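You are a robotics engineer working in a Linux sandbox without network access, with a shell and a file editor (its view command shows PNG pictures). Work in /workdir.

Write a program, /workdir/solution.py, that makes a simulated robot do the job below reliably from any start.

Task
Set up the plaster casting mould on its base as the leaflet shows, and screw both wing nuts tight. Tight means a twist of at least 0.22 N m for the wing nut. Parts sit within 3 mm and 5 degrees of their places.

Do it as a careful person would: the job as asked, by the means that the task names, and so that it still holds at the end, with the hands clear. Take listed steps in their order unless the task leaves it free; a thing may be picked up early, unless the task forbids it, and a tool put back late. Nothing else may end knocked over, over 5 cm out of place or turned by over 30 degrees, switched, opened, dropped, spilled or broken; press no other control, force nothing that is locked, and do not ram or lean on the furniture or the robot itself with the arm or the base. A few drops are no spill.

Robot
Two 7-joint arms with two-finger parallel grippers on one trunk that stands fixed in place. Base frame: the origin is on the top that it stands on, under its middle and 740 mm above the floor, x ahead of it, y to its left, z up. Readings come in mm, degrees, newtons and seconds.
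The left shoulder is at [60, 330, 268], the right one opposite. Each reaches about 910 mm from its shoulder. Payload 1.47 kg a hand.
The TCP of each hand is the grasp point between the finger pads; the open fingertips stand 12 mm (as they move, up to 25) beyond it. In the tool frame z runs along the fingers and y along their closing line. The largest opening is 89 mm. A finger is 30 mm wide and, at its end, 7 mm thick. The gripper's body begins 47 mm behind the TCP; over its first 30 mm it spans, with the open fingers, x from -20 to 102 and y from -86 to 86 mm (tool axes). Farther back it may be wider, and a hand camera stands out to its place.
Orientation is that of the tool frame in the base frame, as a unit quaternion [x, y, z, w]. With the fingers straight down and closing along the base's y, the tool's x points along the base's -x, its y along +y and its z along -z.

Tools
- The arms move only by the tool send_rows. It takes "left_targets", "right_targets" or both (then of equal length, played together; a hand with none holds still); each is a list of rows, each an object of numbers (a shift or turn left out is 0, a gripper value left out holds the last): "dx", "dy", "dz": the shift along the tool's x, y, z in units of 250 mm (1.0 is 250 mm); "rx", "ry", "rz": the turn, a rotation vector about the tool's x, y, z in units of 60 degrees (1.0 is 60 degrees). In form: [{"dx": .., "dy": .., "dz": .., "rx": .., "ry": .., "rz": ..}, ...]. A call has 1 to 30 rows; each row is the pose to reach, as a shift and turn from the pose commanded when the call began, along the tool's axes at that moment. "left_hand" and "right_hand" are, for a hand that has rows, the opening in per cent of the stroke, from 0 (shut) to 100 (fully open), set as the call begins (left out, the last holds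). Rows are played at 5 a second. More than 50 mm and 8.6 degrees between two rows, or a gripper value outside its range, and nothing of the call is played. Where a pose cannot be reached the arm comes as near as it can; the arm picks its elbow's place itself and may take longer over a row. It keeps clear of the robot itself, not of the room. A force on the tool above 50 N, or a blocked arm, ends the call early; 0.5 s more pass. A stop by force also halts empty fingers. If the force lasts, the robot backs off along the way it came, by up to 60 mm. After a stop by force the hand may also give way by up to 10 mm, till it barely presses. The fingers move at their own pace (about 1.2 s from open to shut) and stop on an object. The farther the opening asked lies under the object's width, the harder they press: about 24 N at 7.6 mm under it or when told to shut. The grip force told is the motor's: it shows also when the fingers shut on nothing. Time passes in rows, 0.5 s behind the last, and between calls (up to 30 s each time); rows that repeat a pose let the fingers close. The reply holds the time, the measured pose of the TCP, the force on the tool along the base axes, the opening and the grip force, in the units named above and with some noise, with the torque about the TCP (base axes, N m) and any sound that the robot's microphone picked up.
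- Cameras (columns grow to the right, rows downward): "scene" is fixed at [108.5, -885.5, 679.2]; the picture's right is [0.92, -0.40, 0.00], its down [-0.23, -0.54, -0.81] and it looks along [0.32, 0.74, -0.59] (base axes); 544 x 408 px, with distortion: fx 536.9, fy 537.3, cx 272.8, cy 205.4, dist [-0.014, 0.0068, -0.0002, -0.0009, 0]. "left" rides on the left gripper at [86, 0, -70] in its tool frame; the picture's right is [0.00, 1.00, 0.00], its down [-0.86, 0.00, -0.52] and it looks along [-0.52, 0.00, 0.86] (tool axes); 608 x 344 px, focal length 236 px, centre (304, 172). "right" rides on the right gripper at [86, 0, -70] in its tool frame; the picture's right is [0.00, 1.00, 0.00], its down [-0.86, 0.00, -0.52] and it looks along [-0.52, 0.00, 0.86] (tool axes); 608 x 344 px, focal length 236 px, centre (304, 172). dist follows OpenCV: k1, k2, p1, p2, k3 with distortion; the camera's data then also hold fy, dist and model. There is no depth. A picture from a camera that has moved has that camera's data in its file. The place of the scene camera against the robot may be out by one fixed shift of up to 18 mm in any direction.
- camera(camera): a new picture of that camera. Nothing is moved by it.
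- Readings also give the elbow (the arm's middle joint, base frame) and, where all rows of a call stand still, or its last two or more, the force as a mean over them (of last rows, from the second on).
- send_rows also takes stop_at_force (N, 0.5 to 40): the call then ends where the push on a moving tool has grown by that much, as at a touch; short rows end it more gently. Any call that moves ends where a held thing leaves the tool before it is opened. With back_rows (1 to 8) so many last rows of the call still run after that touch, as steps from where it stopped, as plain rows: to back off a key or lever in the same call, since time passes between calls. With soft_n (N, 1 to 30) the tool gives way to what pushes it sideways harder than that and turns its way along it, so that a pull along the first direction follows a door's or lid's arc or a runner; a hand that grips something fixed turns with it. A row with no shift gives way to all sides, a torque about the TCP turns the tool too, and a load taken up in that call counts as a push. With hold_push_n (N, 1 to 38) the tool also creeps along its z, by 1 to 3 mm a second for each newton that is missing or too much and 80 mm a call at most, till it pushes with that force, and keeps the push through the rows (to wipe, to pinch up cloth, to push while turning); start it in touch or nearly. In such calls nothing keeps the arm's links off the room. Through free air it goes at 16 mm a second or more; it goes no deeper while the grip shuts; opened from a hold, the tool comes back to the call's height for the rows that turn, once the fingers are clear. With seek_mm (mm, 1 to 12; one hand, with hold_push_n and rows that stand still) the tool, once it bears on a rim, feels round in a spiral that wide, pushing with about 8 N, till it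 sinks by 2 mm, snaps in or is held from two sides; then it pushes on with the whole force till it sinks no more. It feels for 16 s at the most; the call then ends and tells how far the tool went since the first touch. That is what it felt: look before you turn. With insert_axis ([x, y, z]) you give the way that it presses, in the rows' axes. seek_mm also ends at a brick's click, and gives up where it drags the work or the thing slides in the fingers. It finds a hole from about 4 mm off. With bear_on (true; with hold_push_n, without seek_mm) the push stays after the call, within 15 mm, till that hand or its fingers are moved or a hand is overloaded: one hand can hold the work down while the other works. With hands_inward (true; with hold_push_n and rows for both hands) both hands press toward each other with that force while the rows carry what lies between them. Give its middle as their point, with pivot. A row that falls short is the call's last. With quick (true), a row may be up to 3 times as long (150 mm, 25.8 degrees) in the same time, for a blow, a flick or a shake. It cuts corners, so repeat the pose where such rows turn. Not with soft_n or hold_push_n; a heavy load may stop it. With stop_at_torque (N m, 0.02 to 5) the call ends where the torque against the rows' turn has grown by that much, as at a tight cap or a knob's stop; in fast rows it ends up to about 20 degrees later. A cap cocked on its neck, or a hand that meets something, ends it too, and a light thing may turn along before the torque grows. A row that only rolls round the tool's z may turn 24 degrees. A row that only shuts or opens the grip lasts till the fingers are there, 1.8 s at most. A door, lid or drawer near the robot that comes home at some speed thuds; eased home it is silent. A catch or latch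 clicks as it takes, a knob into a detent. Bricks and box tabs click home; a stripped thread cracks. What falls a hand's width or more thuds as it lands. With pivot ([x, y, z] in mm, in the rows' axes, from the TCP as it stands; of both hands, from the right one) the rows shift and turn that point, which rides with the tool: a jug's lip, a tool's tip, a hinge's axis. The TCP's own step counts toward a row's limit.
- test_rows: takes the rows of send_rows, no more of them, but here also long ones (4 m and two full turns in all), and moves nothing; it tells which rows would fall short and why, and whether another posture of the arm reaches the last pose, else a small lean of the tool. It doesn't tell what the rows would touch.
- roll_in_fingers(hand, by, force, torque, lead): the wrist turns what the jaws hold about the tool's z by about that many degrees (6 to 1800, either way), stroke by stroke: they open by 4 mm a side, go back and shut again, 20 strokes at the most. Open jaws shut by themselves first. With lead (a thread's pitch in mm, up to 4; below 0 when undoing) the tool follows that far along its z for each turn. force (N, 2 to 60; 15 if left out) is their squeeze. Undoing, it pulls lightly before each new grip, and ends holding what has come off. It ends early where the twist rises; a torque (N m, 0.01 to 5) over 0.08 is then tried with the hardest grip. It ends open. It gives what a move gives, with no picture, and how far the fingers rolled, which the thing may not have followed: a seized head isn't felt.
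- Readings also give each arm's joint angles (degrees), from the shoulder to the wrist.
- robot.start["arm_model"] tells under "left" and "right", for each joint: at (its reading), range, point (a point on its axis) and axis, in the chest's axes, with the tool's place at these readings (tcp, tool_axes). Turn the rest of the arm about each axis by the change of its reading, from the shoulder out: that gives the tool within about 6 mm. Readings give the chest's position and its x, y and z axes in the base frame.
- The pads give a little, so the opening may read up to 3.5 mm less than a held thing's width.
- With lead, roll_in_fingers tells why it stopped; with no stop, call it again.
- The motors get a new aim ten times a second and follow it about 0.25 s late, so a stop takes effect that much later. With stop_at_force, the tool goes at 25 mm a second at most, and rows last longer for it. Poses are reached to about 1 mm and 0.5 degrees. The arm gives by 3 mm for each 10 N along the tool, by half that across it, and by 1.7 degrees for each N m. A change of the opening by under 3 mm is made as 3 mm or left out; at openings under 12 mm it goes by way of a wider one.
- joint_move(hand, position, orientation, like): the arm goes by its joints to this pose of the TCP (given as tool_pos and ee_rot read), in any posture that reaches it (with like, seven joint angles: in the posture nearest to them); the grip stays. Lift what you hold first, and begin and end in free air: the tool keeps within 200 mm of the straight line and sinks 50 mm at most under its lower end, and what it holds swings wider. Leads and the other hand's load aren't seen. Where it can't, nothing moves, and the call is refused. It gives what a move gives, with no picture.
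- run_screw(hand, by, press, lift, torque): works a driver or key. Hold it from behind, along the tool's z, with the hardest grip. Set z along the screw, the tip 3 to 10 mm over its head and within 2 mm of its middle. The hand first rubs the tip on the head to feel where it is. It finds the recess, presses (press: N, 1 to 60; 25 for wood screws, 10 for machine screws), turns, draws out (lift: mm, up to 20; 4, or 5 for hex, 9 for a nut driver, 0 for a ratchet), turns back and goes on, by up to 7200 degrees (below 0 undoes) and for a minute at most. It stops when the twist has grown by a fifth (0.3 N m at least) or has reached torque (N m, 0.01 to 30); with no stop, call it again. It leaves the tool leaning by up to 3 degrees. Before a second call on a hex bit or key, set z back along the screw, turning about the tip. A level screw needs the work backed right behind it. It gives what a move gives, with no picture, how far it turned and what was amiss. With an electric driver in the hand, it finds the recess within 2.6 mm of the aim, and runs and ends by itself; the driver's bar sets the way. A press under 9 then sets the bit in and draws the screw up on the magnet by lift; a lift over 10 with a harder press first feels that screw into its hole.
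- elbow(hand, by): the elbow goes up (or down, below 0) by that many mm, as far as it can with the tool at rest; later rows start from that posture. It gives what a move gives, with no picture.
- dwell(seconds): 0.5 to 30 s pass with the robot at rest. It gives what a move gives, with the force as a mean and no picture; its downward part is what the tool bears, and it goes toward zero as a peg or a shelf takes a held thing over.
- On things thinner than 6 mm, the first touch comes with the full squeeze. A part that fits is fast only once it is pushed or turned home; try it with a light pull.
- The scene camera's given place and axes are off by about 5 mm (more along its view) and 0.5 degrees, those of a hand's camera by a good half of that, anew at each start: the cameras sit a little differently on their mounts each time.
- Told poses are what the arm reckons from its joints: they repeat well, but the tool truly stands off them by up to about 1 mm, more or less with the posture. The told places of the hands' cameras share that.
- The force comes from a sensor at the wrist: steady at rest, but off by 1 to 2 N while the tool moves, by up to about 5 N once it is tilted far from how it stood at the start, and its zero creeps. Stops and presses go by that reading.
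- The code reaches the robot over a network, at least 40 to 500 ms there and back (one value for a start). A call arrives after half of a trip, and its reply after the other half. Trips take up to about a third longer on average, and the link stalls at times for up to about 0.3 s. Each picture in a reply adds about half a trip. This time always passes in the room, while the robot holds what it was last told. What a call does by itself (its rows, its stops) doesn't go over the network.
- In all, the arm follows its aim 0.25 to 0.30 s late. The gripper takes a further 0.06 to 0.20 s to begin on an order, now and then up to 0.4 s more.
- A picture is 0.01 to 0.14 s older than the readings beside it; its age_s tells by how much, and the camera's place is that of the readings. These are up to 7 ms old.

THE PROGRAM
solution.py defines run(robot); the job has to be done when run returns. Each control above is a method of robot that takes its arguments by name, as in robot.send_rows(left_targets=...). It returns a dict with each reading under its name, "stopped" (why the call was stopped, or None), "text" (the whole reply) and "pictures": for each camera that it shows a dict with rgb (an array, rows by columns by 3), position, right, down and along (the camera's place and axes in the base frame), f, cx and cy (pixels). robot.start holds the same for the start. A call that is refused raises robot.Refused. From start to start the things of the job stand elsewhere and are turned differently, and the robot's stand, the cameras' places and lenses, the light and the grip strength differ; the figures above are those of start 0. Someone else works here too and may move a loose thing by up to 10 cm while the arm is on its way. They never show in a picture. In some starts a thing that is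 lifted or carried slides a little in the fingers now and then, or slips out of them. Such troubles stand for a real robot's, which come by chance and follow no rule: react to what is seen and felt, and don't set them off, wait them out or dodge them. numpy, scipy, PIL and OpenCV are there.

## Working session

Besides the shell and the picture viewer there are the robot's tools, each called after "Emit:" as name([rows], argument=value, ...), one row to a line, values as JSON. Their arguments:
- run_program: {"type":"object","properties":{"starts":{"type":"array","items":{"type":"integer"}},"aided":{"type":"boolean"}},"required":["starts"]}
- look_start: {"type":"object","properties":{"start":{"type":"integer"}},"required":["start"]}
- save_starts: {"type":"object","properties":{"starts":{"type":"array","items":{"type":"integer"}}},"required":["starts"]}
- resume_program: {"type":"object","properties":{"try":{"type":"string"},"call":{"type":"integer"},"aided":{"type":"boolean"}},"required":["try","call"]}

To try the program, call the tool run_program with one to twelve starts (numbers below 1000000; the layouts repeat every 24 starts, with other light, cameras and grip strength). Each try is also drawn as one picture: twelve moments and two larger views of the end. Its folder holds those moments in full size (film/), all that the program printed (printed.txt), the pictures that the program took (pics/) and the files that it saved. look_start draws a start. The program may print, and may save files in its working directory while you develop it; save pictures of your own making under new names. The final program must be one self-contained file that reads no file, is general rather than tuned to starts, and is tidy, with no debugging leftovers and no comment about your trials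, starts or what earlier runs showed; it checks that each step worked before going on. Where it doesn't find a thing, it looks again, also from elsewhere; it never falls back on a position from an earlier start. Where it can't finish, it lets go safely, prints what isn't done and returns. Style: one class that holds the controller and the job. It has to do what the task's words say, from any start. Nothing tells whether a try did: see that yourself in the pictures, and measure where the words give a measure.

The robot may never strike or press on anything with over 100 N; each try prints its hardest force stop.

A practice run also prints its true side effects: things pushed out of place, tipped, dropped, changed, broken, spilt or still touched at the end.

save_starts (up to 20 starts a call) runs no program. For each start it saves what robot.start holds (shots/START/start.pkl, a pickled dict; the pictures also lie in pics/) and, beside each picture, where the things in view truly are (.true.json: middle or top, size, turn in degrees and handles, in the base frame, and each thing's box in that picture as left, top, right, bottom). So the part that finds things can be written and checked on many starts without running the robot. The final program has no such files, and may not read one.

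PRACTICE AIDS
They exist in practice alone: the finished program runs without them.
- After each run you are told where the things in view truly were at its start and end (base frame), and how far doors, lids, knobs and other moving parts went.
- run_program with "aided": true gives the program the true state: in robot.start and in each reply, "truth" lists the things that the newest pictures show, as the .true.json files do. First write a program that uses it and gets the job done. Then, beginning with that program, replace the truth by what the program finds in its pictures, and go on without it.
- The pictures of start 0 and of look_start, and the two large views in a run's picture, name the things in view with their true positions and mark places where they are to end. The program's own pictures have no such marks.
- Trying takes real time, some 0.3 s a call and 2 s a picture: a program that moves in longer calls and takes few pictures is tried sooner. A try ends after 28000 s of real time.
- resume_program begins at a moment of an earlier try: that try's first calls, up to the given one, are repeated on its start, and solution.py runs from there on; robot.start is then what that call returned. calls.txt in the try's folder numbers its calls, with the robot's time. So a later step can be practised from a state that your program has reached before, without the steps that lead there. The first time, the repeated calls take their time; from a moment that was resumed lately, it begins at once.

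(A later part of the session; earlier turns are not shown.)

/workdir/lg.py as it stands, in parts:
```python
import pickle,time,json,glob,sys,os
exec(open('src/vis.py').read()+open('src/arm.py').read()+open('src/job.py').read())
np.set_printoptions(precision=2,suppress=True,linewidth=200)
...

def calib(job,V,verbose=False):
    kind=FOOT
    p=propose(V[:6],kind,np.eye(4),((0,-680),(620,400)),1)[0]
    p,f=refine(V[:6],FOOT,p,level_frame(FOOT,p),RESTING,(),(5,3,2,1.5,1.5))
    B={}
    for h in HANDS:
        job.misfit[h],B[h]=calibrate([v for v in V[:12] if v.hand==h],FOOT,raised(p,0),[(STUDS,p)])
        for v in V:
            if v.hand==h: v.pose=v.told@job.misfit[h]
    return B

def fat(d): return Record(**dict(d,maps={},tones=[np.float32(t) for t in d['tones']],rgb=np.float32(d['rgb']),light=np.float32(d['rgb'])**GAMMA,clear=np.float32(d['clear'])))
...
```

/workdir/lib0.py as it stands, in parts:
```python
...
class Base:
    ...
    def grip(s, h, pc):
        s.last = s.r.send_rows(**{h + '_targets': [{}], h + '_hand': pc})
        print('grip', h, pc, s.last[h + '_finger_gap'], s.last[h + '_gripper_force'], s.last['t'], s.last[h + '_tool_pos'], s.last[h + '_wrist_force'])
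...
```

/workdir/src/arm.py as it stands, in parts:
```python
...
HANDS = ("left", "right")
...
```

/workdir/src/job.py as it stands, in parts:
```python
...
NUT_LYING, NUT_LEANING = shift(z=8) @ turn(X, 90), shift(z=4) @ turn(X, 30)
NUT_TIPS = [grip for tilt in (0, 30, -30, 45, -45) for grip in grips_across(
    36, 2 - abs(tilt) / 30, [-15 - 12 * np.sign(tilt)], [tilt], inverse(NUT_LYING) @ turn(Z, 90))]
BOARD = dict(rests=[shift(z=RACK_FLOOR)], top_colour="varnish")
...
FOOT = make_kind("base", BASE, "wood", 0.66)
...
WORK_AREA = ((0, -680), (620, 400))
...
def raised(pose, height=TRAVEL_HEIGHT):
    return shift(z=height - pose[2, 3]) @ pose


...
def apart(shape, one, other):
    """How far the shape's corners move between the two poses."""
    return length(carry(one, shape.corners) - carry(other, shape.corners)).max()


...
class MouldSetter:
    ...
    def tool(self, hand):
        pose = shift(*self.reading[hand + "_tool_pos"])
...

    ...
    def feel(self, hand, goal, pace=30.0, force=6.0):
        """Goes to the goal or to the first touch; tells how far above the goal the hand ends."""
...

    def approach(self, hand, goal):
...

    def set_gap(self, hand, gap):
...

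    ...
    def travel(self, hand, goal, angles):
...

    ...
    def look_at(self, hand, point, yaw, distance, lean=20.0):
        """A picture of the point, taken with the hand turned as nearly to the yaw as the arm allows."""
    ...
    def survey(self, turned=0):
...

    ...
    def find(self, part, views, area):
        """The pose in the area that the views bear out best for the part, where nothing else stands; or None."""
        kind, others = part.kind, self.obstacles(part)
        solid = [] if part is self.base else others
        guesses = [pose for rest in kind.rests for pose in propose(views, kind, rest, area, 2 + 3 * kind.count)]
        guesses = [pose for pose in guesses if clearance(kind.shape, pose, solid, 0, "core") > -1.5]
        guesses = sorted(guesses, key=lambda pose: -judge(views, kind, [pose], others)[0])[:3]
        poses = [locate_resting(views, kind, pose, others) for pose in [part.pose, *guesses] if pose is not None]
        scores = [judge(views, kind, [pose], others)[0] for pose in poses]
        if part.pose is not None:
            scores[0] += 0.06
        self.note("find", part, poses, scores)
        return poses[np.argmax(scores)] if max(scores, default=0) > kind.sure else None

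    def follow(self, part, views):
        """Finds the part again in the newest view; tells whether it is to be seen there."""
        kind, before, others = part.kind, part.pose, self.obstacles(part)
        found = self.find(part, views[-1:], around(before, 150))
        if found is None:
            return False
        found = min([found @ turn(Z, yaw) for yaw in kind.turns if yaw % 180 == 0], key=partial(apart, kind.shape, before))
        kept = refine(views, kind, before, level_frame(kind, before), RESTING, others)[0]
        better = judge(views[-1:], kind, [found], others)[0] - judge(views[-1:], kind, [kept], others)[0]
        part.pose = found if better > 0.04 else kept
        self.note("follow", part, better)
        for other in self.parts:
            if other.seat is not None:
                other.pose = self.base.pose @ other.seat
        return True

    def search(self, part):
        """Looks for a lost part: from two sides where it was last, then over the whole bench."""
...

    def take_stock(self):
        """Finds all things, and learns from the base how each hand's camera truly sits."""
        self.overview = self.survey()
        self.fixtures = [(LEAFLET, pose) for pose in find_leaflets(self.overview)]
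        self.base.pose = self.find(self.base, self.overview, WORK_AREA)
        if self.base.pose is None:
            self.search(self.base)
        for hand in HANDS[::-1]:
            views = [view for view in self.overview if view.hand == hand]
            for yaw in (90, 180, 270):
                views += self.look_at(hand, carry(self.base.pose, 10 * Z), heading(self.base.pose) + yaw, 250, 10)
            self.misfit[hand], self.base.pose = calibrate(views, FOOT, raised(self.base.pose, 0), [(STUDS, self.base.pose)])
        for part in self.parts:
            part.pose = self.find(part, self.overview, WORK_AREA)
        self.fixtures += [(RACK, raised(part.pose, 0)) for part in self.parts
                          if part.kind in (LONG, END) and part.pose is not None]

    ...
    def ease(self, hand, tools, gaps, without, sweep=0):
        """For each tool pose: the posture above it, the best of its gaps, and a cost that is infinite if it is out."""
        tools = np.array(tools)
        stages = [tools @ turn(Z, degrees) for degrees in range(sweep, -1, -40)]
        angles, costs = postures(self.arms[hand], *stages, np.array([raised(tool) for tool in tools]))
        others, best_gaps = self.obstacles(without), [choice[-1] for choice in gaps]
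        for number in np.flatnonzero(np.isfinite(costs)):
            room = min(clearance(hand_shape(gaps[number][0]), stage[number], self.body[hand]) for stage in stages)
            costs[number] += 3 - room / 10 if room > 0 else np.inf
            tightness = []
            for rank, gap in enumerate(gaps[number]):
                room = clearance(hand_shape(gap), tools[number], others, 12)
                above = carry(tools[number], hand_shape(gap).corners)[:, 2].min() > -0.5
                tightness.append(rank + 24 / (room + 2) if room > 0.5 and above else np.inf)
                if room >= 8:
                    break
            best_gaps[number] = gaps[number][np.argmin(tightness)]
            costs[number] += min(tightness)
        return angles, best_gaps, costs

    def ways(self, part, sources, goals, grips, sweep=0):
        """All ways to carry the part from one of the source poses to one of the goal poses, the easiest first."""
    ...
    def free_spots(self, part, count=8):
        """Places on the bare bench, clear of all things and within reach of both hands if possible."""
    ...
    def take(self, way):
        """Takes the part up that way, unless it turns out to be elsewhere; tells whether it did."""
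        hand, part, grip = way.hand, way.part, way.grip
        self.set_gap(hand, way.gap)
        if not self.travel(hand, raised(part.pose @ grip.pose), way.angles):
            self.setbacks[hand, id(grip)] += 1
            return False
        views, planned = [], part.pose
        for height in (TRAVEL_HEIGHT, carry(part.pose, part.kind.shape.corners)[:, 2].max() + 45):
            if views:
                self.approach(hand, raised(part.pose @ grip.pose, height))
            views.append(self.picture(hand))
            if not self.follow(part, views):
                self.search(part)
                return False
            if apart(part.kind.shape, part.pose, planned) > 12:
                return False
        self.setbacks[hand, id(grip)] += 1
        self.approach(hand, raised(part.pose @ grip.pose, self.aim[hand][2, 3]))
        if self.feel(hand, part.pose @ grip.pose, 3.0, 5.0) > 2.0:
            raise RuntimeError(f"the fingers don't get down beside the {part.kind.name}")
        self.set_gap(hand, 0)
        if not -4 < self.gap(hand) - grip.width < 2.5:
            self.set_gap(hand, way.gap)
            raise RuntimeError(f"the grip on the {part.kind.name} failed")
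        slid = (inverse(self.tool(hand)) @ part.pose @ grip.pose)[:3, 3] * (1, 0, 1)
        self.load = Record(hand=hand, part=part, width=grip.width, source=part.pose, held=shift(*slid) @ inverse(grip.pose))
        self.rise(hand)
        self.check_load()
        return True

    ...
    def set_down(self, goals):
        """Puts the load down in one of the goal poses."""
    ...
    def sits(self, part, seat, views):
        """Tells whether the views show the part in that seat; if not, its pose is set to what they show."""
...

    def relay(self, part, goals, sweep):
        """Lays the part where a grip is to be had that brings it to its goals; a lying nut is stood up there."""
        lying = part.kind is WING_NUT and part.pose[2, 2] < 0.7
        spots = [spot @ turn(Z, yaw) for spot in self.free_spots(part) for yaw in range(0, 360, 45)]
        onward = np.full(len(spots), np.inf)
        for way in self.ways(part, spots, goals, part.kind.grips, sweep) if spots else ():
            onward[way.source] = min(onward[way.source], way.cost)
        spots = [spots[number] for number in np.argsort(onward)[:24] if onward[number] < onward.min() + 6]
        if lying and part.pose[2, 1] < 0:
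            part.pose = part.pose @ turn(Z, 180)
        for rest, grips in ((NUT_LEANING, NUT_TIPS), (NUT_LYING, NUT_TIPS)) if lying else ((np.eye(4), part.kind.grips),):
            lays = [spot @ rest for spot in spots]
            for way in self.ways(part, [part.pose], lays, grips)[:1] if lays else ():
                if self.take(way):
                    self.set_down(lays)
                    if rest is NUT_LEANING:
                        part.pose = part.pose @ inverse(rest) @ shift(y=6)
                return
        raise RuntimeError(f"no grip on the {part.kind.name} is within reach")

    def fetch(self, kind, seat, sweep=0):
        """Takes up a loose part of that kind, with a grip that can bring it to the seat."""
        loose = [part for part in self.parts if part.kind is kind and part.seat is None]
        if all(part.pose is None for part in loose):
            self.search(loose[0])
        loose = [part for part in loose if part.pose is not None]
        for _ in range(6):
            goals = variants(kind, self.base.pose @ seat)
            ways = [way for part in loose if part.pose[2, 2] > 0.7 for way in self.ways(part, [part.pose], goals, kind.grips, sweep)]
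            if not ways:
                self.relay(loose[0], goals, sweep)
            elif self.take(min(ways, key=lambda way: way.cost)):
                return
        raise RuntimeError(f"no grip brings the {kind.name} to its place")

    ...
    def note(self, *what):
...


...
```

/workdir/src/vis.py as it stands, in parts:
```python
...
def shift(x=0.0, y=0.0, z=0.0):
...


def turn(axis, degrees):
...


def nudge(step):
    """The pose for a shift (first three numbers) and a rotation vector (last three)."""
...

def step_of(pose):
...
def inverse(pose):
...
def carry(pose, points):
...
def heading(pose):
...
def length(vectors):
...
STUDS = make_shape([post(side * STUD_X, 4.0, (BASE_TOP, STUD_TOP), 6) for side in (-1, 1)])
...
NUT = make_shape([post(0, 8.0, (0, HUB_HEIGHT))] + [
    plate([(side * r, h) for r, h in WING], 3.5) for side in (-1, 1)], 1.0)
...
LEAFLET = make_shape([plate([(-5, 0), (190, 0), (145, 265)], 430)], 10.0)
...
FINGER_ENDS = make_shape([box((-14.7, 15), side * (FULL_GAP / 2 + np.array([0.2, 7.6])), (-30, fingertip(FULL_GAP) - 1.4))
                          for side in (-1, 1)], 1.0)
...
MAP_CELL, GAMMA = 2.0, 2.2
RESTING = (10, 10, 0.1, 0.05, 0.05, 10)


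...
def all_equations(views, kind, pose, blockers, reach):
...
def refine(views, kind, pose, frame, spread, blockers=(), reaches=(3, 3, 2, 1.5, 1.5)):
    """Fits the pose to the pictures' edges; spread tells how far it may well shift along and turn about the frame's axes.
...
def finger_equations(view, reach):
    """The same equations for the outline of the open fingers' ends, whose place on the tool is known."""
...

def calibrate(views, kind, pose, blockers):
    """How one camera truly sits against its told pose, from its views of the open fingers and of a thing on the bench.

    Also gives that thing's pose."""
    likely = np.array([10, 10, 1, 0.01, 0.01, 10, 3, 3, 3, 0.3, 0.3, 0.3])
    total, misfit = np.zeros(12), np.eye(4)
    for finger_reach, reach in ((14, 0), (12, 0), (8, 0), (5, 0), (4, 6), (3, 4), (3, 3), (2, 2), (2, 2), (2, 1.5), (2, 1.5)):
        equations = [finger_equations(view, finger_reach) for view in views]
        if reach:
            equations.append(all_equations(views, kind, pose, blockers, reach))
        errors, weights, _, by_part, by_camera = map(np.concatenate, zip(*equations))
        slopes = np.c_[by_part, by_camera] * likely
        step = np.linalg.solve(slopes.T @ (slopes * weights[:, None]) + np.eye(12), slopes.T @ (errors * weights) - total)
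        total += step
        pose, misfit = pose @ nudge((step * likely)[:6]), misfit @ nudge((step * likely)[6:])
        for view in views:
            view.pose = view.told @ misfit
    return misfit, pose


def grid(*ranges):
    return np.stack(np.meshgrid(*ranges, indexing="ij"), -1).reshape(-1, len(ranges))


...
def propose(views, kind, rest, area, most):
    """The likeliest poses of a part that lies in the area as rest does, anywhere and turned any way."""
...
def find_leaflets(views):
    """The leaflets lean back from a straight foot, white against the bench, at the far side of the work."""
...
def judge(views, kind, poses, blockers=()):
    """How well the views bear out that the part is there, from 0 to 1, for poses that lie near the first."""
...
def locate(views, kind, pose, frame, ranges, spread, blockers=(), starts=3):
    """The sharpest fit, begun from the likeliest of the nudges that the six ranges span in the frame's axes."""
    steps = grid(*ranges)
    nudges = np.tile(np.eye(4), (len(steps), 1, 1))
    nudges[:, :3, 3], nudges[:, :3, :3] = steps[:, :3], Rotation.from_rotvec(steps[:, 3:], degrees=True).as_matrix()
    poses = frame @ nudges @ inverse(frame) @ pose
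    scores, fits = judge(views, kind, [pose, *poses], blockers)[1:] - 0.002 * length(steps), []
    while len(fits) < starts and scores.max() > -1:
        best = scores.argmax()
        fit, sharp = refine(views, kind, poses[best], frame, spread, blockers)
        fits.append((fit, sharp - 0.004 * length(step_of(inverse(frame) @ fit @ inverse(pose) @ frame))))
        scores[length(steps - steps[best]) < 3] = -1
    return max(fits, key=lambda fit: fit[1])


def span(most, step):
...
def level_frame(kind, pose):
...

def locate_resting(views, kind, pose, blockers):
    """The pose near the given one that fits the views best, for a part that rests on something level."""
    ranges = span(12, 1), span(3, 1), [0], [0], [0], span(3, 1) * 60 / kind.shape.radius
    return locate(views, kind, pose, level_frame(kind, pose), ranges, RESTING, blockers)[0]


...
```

View /workdir/v/a.png

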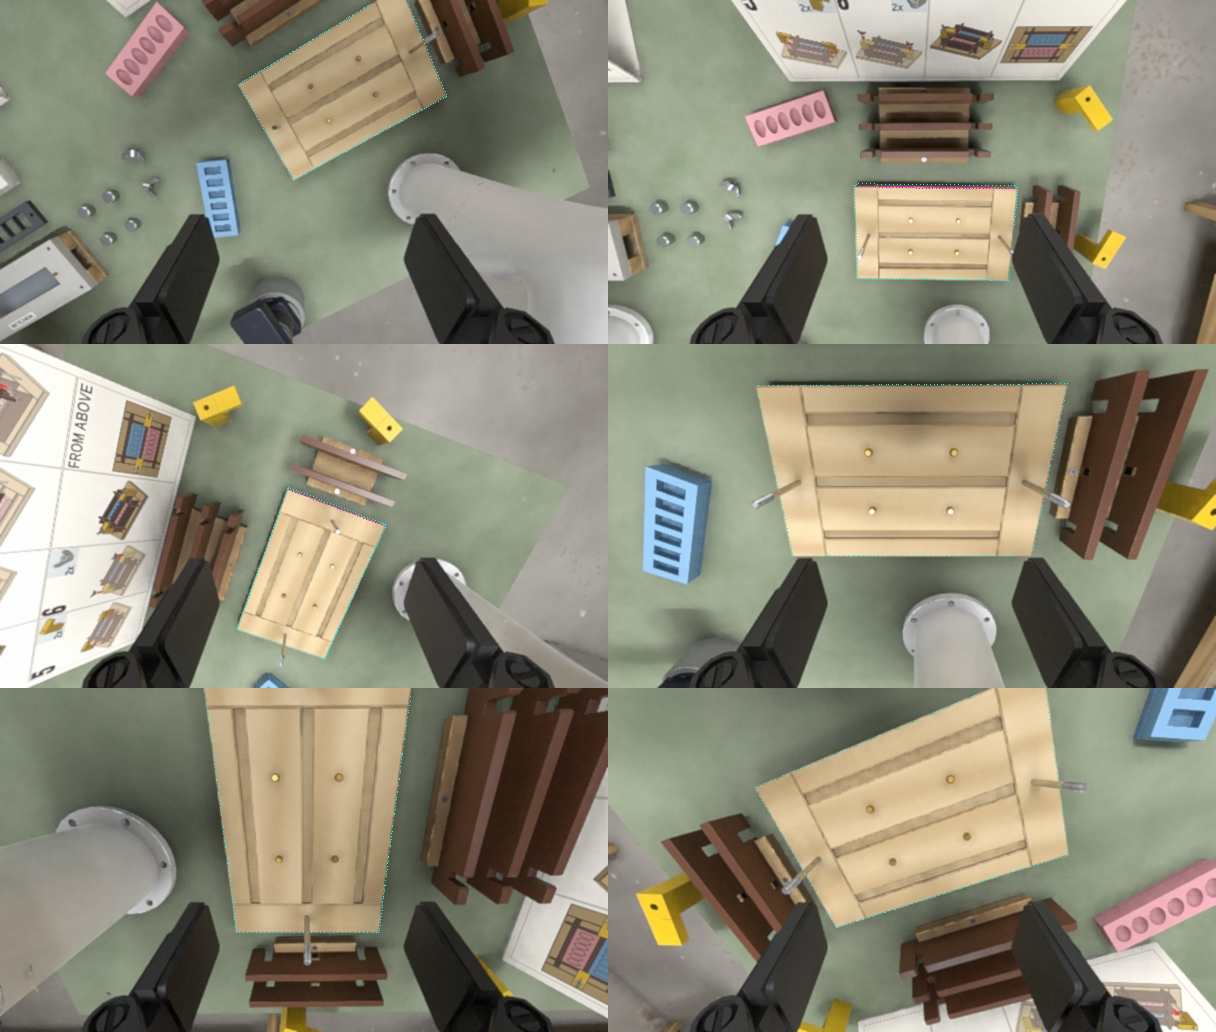

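```bash
cd /workdir && python - <<'EOF'
s=open('src/vis.py').read()
a=s.index('def calibrate'); b=s.index('def grid')
s=s[:a]+'''def calibrate(views, reaches, base=None):
    """How one camera truly sits against its told pose, from its views of the open fingers and, if given, of the base."""
    likely, total = np.array([10, 10, 1, 0.01, 0.01, 10, 3, 3, 3, 0.3, 0.3, 0.3]), np.zeros(12)
    misfit = inverse(views[0].told) @ views[0].pose
    for reach in reaches:
        equations = [finger_equations(view, reach) for view in views]
        if base:
            pose = base.pose @ nudge((total * likely)[:6])
            equations.append(all_equations(views, base.kind, pose, [(STUDS, pose)], reach))
        errors, weights, _, by_part, by_camera = map(np.concatenate, zip(*equations))
        slopes = np.c_[by_part, by_camera] * likely
        total += np.linalg.solve(slopes.T @ (slopes * weights[:, None]) + np.eye(12), slopes.T @ (errors * weights) - total)
        for view in views:
            view.pose = view.told @ misfit @ nudge((total * likely)[6:])
    return misfit @ nudge((total * likely)[6:])


'''+s[b:]
s=s.replace('''def locate_resting(views, kind, pose, blockers):
    """The pose near the given one that fits the views best, for a part that rests on something level."""
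    ranges = span(12, 1), span(3, 1), [0], [0], [0], span(3, 1) * 60 / kind.shape.radius
    return locate(views, kind, pose, level_frame(kind, pose), ranges, RESTING, blockers)[0]
''','''def lying_nut(kind, pose):
    return kind.shape is NUT and abs(pose[2, 2]) < 0.3


def unrolled(kind, pose):
    """A lying nut may have rolled onto one wing; this is its pose with the wings level."""
    return pose @ turn(Z, -np.degrees(np.arctan2(pose[2, 0], pose[2, 1]))) if lying_nut(kind, pose) else pose


def leeway(kind, pose):
    """How far a resting part may well be from where it is thought to be, along and about its level axes."""
    return 10, 10, 0.1, 0.05, 10 if lying_nut(kind, pose) else 0.05, 10


def locate_resting(views, kind, pose, blockers):
    """The pose near the given one that fits the views best, for a part that rests on something level."""
    ranges = span(12, 1), span(3, 1), [0], [0], [0], span(3, 1) * 60 / kind.shape.radius
    if lying_nut(kind, pose):
        ranges = span(4, 1), span(4, 1), [0], [0], span(20, 10), span(12, 4)
    return locate(views, kind, unrolled(kind, pose), level_frame(kind, pose), ranges, leeway(kind, pose), blockers)[0]
''')
s=s.replace("RESTING = (10, 10, 0.1, 0.05, 0.05, 10)\n","")
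s=s.replace('''    scores, fits = judge(views, kind, [pose, *poses], blockers)[1:] - 0.002 * length(steps), []
''','''    steps[:, 3:] *= min(kind.shape.radius / 60, 1)
    scores, fits = judge(views, kind, [pose, *poses], blockers)[1:] - 0.002 * length(steps), []
''')
s=s.replace('''        fits.append((fit, sharp - 0.004 * length(step_of(inverse(frame) @ fit @ inverse(pose) @ frame))))
''','''        change = step_of(inverse(frame) @ fit @ inverse(pose) @ frame) * scale
        fits.append((fit, sharp - 0.004 * length(change)))
''').replace('''    steps[:, 3:] *= min(kind.shape.radius / 60, 1)
''','''    scale = np.repeat([1, min(kind.shape.radius / 60, 1)], 3)
    steps = steps * scale
''')
open('src/vis.py','w').write(s)

s=open('src/job.py').read()
a=s.index('    def take_stock'); b=s.index('        for part in self.parts:\n            part.pose = self.find(part, self.overview')
s=s[:a]+'''    def take_stock(self):
        """Finds all things, and learns from the fingers and the base how each hand's camera truly sits."""
        self.overview = self.survey()
        views = {hand: [view for view in self.overview if view.hand == hand] for hand in HANDS}
        for hand in HANDS:
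            self.misfit[hand] = calibrate(views[hand], (14, 12, 8, 5, 3, 2))
        self.fixtures = [(LEAFLET, pose) for pose in find_leaflets(self.overview)]
        self.base.pose = self.find(self.base, self.overview, WORK_AREA)
        if self.base.pose is None:
            self.search(self.base)
        for hand in HANDS[::-1]:
            for yaw in (90, 180, 270):
                views[hand] += self.look_at(hand, carry(self.base.pose, 10 * Z), heading(self.base.pose) + yaw, 250, 10)
            self.misfit[hand] = calibrate(views[hand], (4, 3, 2, 2, 1.5, 1.5), self.base)
'''+s[b:]
s=s.replace('''        scores = [judge(views, kind, [pose], others)[0] for pose in poses]
        if part.pose is not None:
            scores[0] += 0.06
        self.note("find", part, poses, scores)
        return poses[np.argmax(scores)] if max(scores, default=0) > kind.sure else None
''','''        scores = np.array([judge(views, kind, [pose], others)[0] for pose in poses])
        self.note("find", part, poses, scores)
        seen = scores > kind.sure
        if part.pose is not None:
            seen[0], scores[0] = scores[0] > kind.sure - 0.22, scores[0] + 0.06
        return poses[np.argmax(scores * seen)] if seen.any() else None
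''')
s=s.replace("kept = refine(views, kind, before, level_frame(kind, before), RESTING, others)[0]","kept = refine(views, kind, before, level_frame(kind, before), leeway(kind, before), others)[0]")
s=s.replace("36, 2 - abs(tilt) / 30, [-15 - 12 * np.sign(tilt)], [tilt], inverse(NUT_LYING) @ turn(Z, 90))]","36, 0.3, [-17 - np.clip(0.5 * tilt, -12, 12) + 2 * bool(tilt)], [tilt], inverse(NUT_LYING) @ turn(Z, 90))]")
s=s.replace("for tilt in (0, 30, -30, 45, -45) for grip","for tilt in (0, 20, -20, 30, -30, 45, -45) for grip")
s=s.replace("corners)[:, 2].min() > -0.5","corners)[:, 2].min() > -2")
# take: unrolled poses
s=s.replace('''        self.set_gap(hand, way.gap)
        if not self.travel(hand, raised(part.pose @ grip.pose), way.angles):''','''
        def target():
            return unrolled(part.kind, part.pose) @ grip.pose

        self.set_gap(hand, way.gap)
        if not self.travel(hand, raised(target()), way.angles):''')
s=s.replace("views, planned = [], part.pose","views, planned = [], target()")
s=s.replace("self.approach(hand, raised(part.pose @ grip.pose, height))","self.approach(hand, raised(target(), height))")
s=s.replace("if apart(part.kind.shape, part.pose, planned) > 12:","if apart(FINGER_ENDS, target(), planned) > 15:")
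s=s.replace("self.approach(hand, raised(part.pose @ grip.pose, self.aim[hand][2, 3]))","self.approach(hand, raised(target(), self.aim[hand][2, 3]))")
s=s.replace("self.feel(hand, part.pose @ grip.pose, 3.0, 5.0)","self.feel(hand, target(), 3.0, 5.0)")
s=s.replace("(inverse(self.tool(hand)) @ part.pose @ grip.pose)[:3, 3]","(inverse(self.tool(hand)) @ target())[:3, 3]")
s=s.replace("source=part.pose, held=shift(*slid) @ inverse(grip.pose))","source=unrolled(part.kind, part.pose),\n                           held=shift(*slid) @ inverse(grip.pose))")
a=s.index('    def relay'); b=s.index('    def fetch')
s=s[:a]+'''    def relay(self, part, goals, sweep):
        """Lays the part where a grip is to be had that brings it to its goals; a lying nut is stood up there."""
        lying, yaws = lying_nut(part.kind, part.pose), range(0, 360, 45)
        spots = [spot @ turn(Z, yaw) for spot in self.free_spots(part) for yaw in yaws]
        onward = np.full(len(spots), np.inf)
        for way in self.ways(part, spots, goals, part.kind.grips, sweep) if spots else ():
            onward[way.source] = min(onward[way.source], way.cost)
        spots = [spot for spot, cost in zip(spots, onward) if cost < onward.min() + 6]
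        for rest, grips in ((NUT_LEANING, NUT_TIPS), (NUT_LYING, NUT_TIPS)) if lying else ((np.eye(4), part.kind.grips),):
            lays = [spot @ rest for spot in spots]
            for way in self.ways(part, [unrolled(part.kind, part.pose)], lays, grips)[:1] if lays else ():
                if self.take(way):
                    self.set_down(lays)
                    if rest is NUT_LEANING:
                        part.pose = part.pose @ inverse(rest) @ shift(y=6)
                return
        raise RuntimeError(f"no grip on the {part.kind.name} is within reach")

'''+s[b:]
s=s.replace("lying, yaws = lying_nut(part.kind, part.pose), range(0, 360, 45)","lying = lying_nut(part.kind, part.pose)").replace("for yaw in yaws]\n        onward","for yaw in range(0, 360, 45)]\n        onward")
open('src/job.py','w').write(s)

s=open('lg.py').read()
a=s.index('def calib('); b=s.index('def fat')
s=s[:a]+'''def calib(job,V,verbose=False):
    for h in HANDS:
        job.misfit[h]=calibrate([v for v in V[:6] if v.hand==h],(14, 12, 8, 5, 3, 2))
    for v in V: v.pose=v.told@job.misfit[v.hand]
    p=locate_resting(V[:6],FOOT,propose(V[:6],FOOT,np.eye(4),((0,-680),(620,400)),1)[0],())
    for h in HANDS:
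        job.misfit[h]=calibrate([v for v in V[:12] if v.hand==h],(4, 3, 2, 2, 1.5, 1.5),Record(kind=FOOT,pose=p))
    for v in V: v.pose=v.told@job.misfit[v.hand]
    return {h:p for h in HANDS}

'''+s[b:]
open('lg.py','w').write(s)
EOF
(python t38.py 0 > v/o0.txt 2>&1 &); python t38.py 1 > v/o1.txt 2>&1; sleep 4; cat v/o0.txt v/o1.txt | sed -E 's/ +/ /g' | awk '{print $1,$(NF-1),$NF}' | tr '\n' ';'; grep -h start8 v/o?.txt| sed -E 's/ +/ /g'; python t9.py 14 5 0 15 20| sed 's/ x-\?0 t0//g; s/.*c[0-9]* | ~/~/' ; grep -B2 -A3 "REFUSED" runs/025_start5/log.txt | head -8 | cut -c1-300
```

```text
014_start0 0.29/0.38 0.19/0.49;014_start17 0.25/0.41 0.27/0.44;015_start25 0.25/0.43 0.24/0.44;015_start29 0.26/0.38 0.30/0.41;015_start34 0.27/0.39 0.23/0.46;015_start42 0.24/0.40 0.22/0.46;015_start44 0.22/0.46 0.25/0.45;025_start1 0.42/0.26 0.30/0.41;025_start5 0.24/0.46 0.27/0.44;014_start15 0.26/0.40 0.21/0.45;014_start8 0.22/0.40 0.45/0.30;015_start27 0.21/0.45 0.31/0.41;015_start30 0.27/0.40 0.28/0.43;015_start38 0.24/0.42 0.23/0.44;015_start43 0.25/0.45 0.24/0.43;015_start46 0.23/0.43 0.24/0.44;025_start12 0.23/0.44 0.24/0.43;025_start8 0.24/0.39 0.39/0.25;014_start8 [-0.9 -2.1 -0. ] [-0.9 -2.1 -0. ] dyaw 0.00 [-1. 3.1 -0.9 -0. -0.1 -0.2] [-2.2 1.9 4.1 -0. -0.4 0.2] 0.22/0.40 0.45/0.30
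025_start8 [-1.1 -2.1 -0. ] [-1.1 -2.1 -0. ] dyaw 0.00 [-1. 3.2 -0.9 0. -0.1 -0.2] [-1.4 1.7 2.5 0. -0.5 0.3] 0.24/0.39 0.39/0.25
~FAIL no grip on the wing nut is within reach ~wR c7 | z4 15s
~wR c9 | z4 ~wR c11 | z8 14s
~wR c7 | z4 ~wR c12 | z8 14s
~wR c7 | z4 ~wR c8 | z8 17s
~wL c7 | z4 ~wR x-0 t20 c14 | z4 15s
#14 find base [ 231.3 -201.4    0.    92.1] tilt0 0.73 [0.49 0.43]
   REFUSED joint_move it found no way there; nothing moved
   #30 t=61.2 send_rows ['left hand out of reach, approached as far as the arm can: row 1 (row 1: the arm would meet the other arm; short by 16.0 mm and 0.0 degrees)']
#32 find pink mould [363.3 -11.2   0.  173.9] tilt0 0.89 [0.66 0.56]
#32 find blue mould [129.6  84.1   0.  176.4] tilt0 0.89 [0.62 0.53]
```

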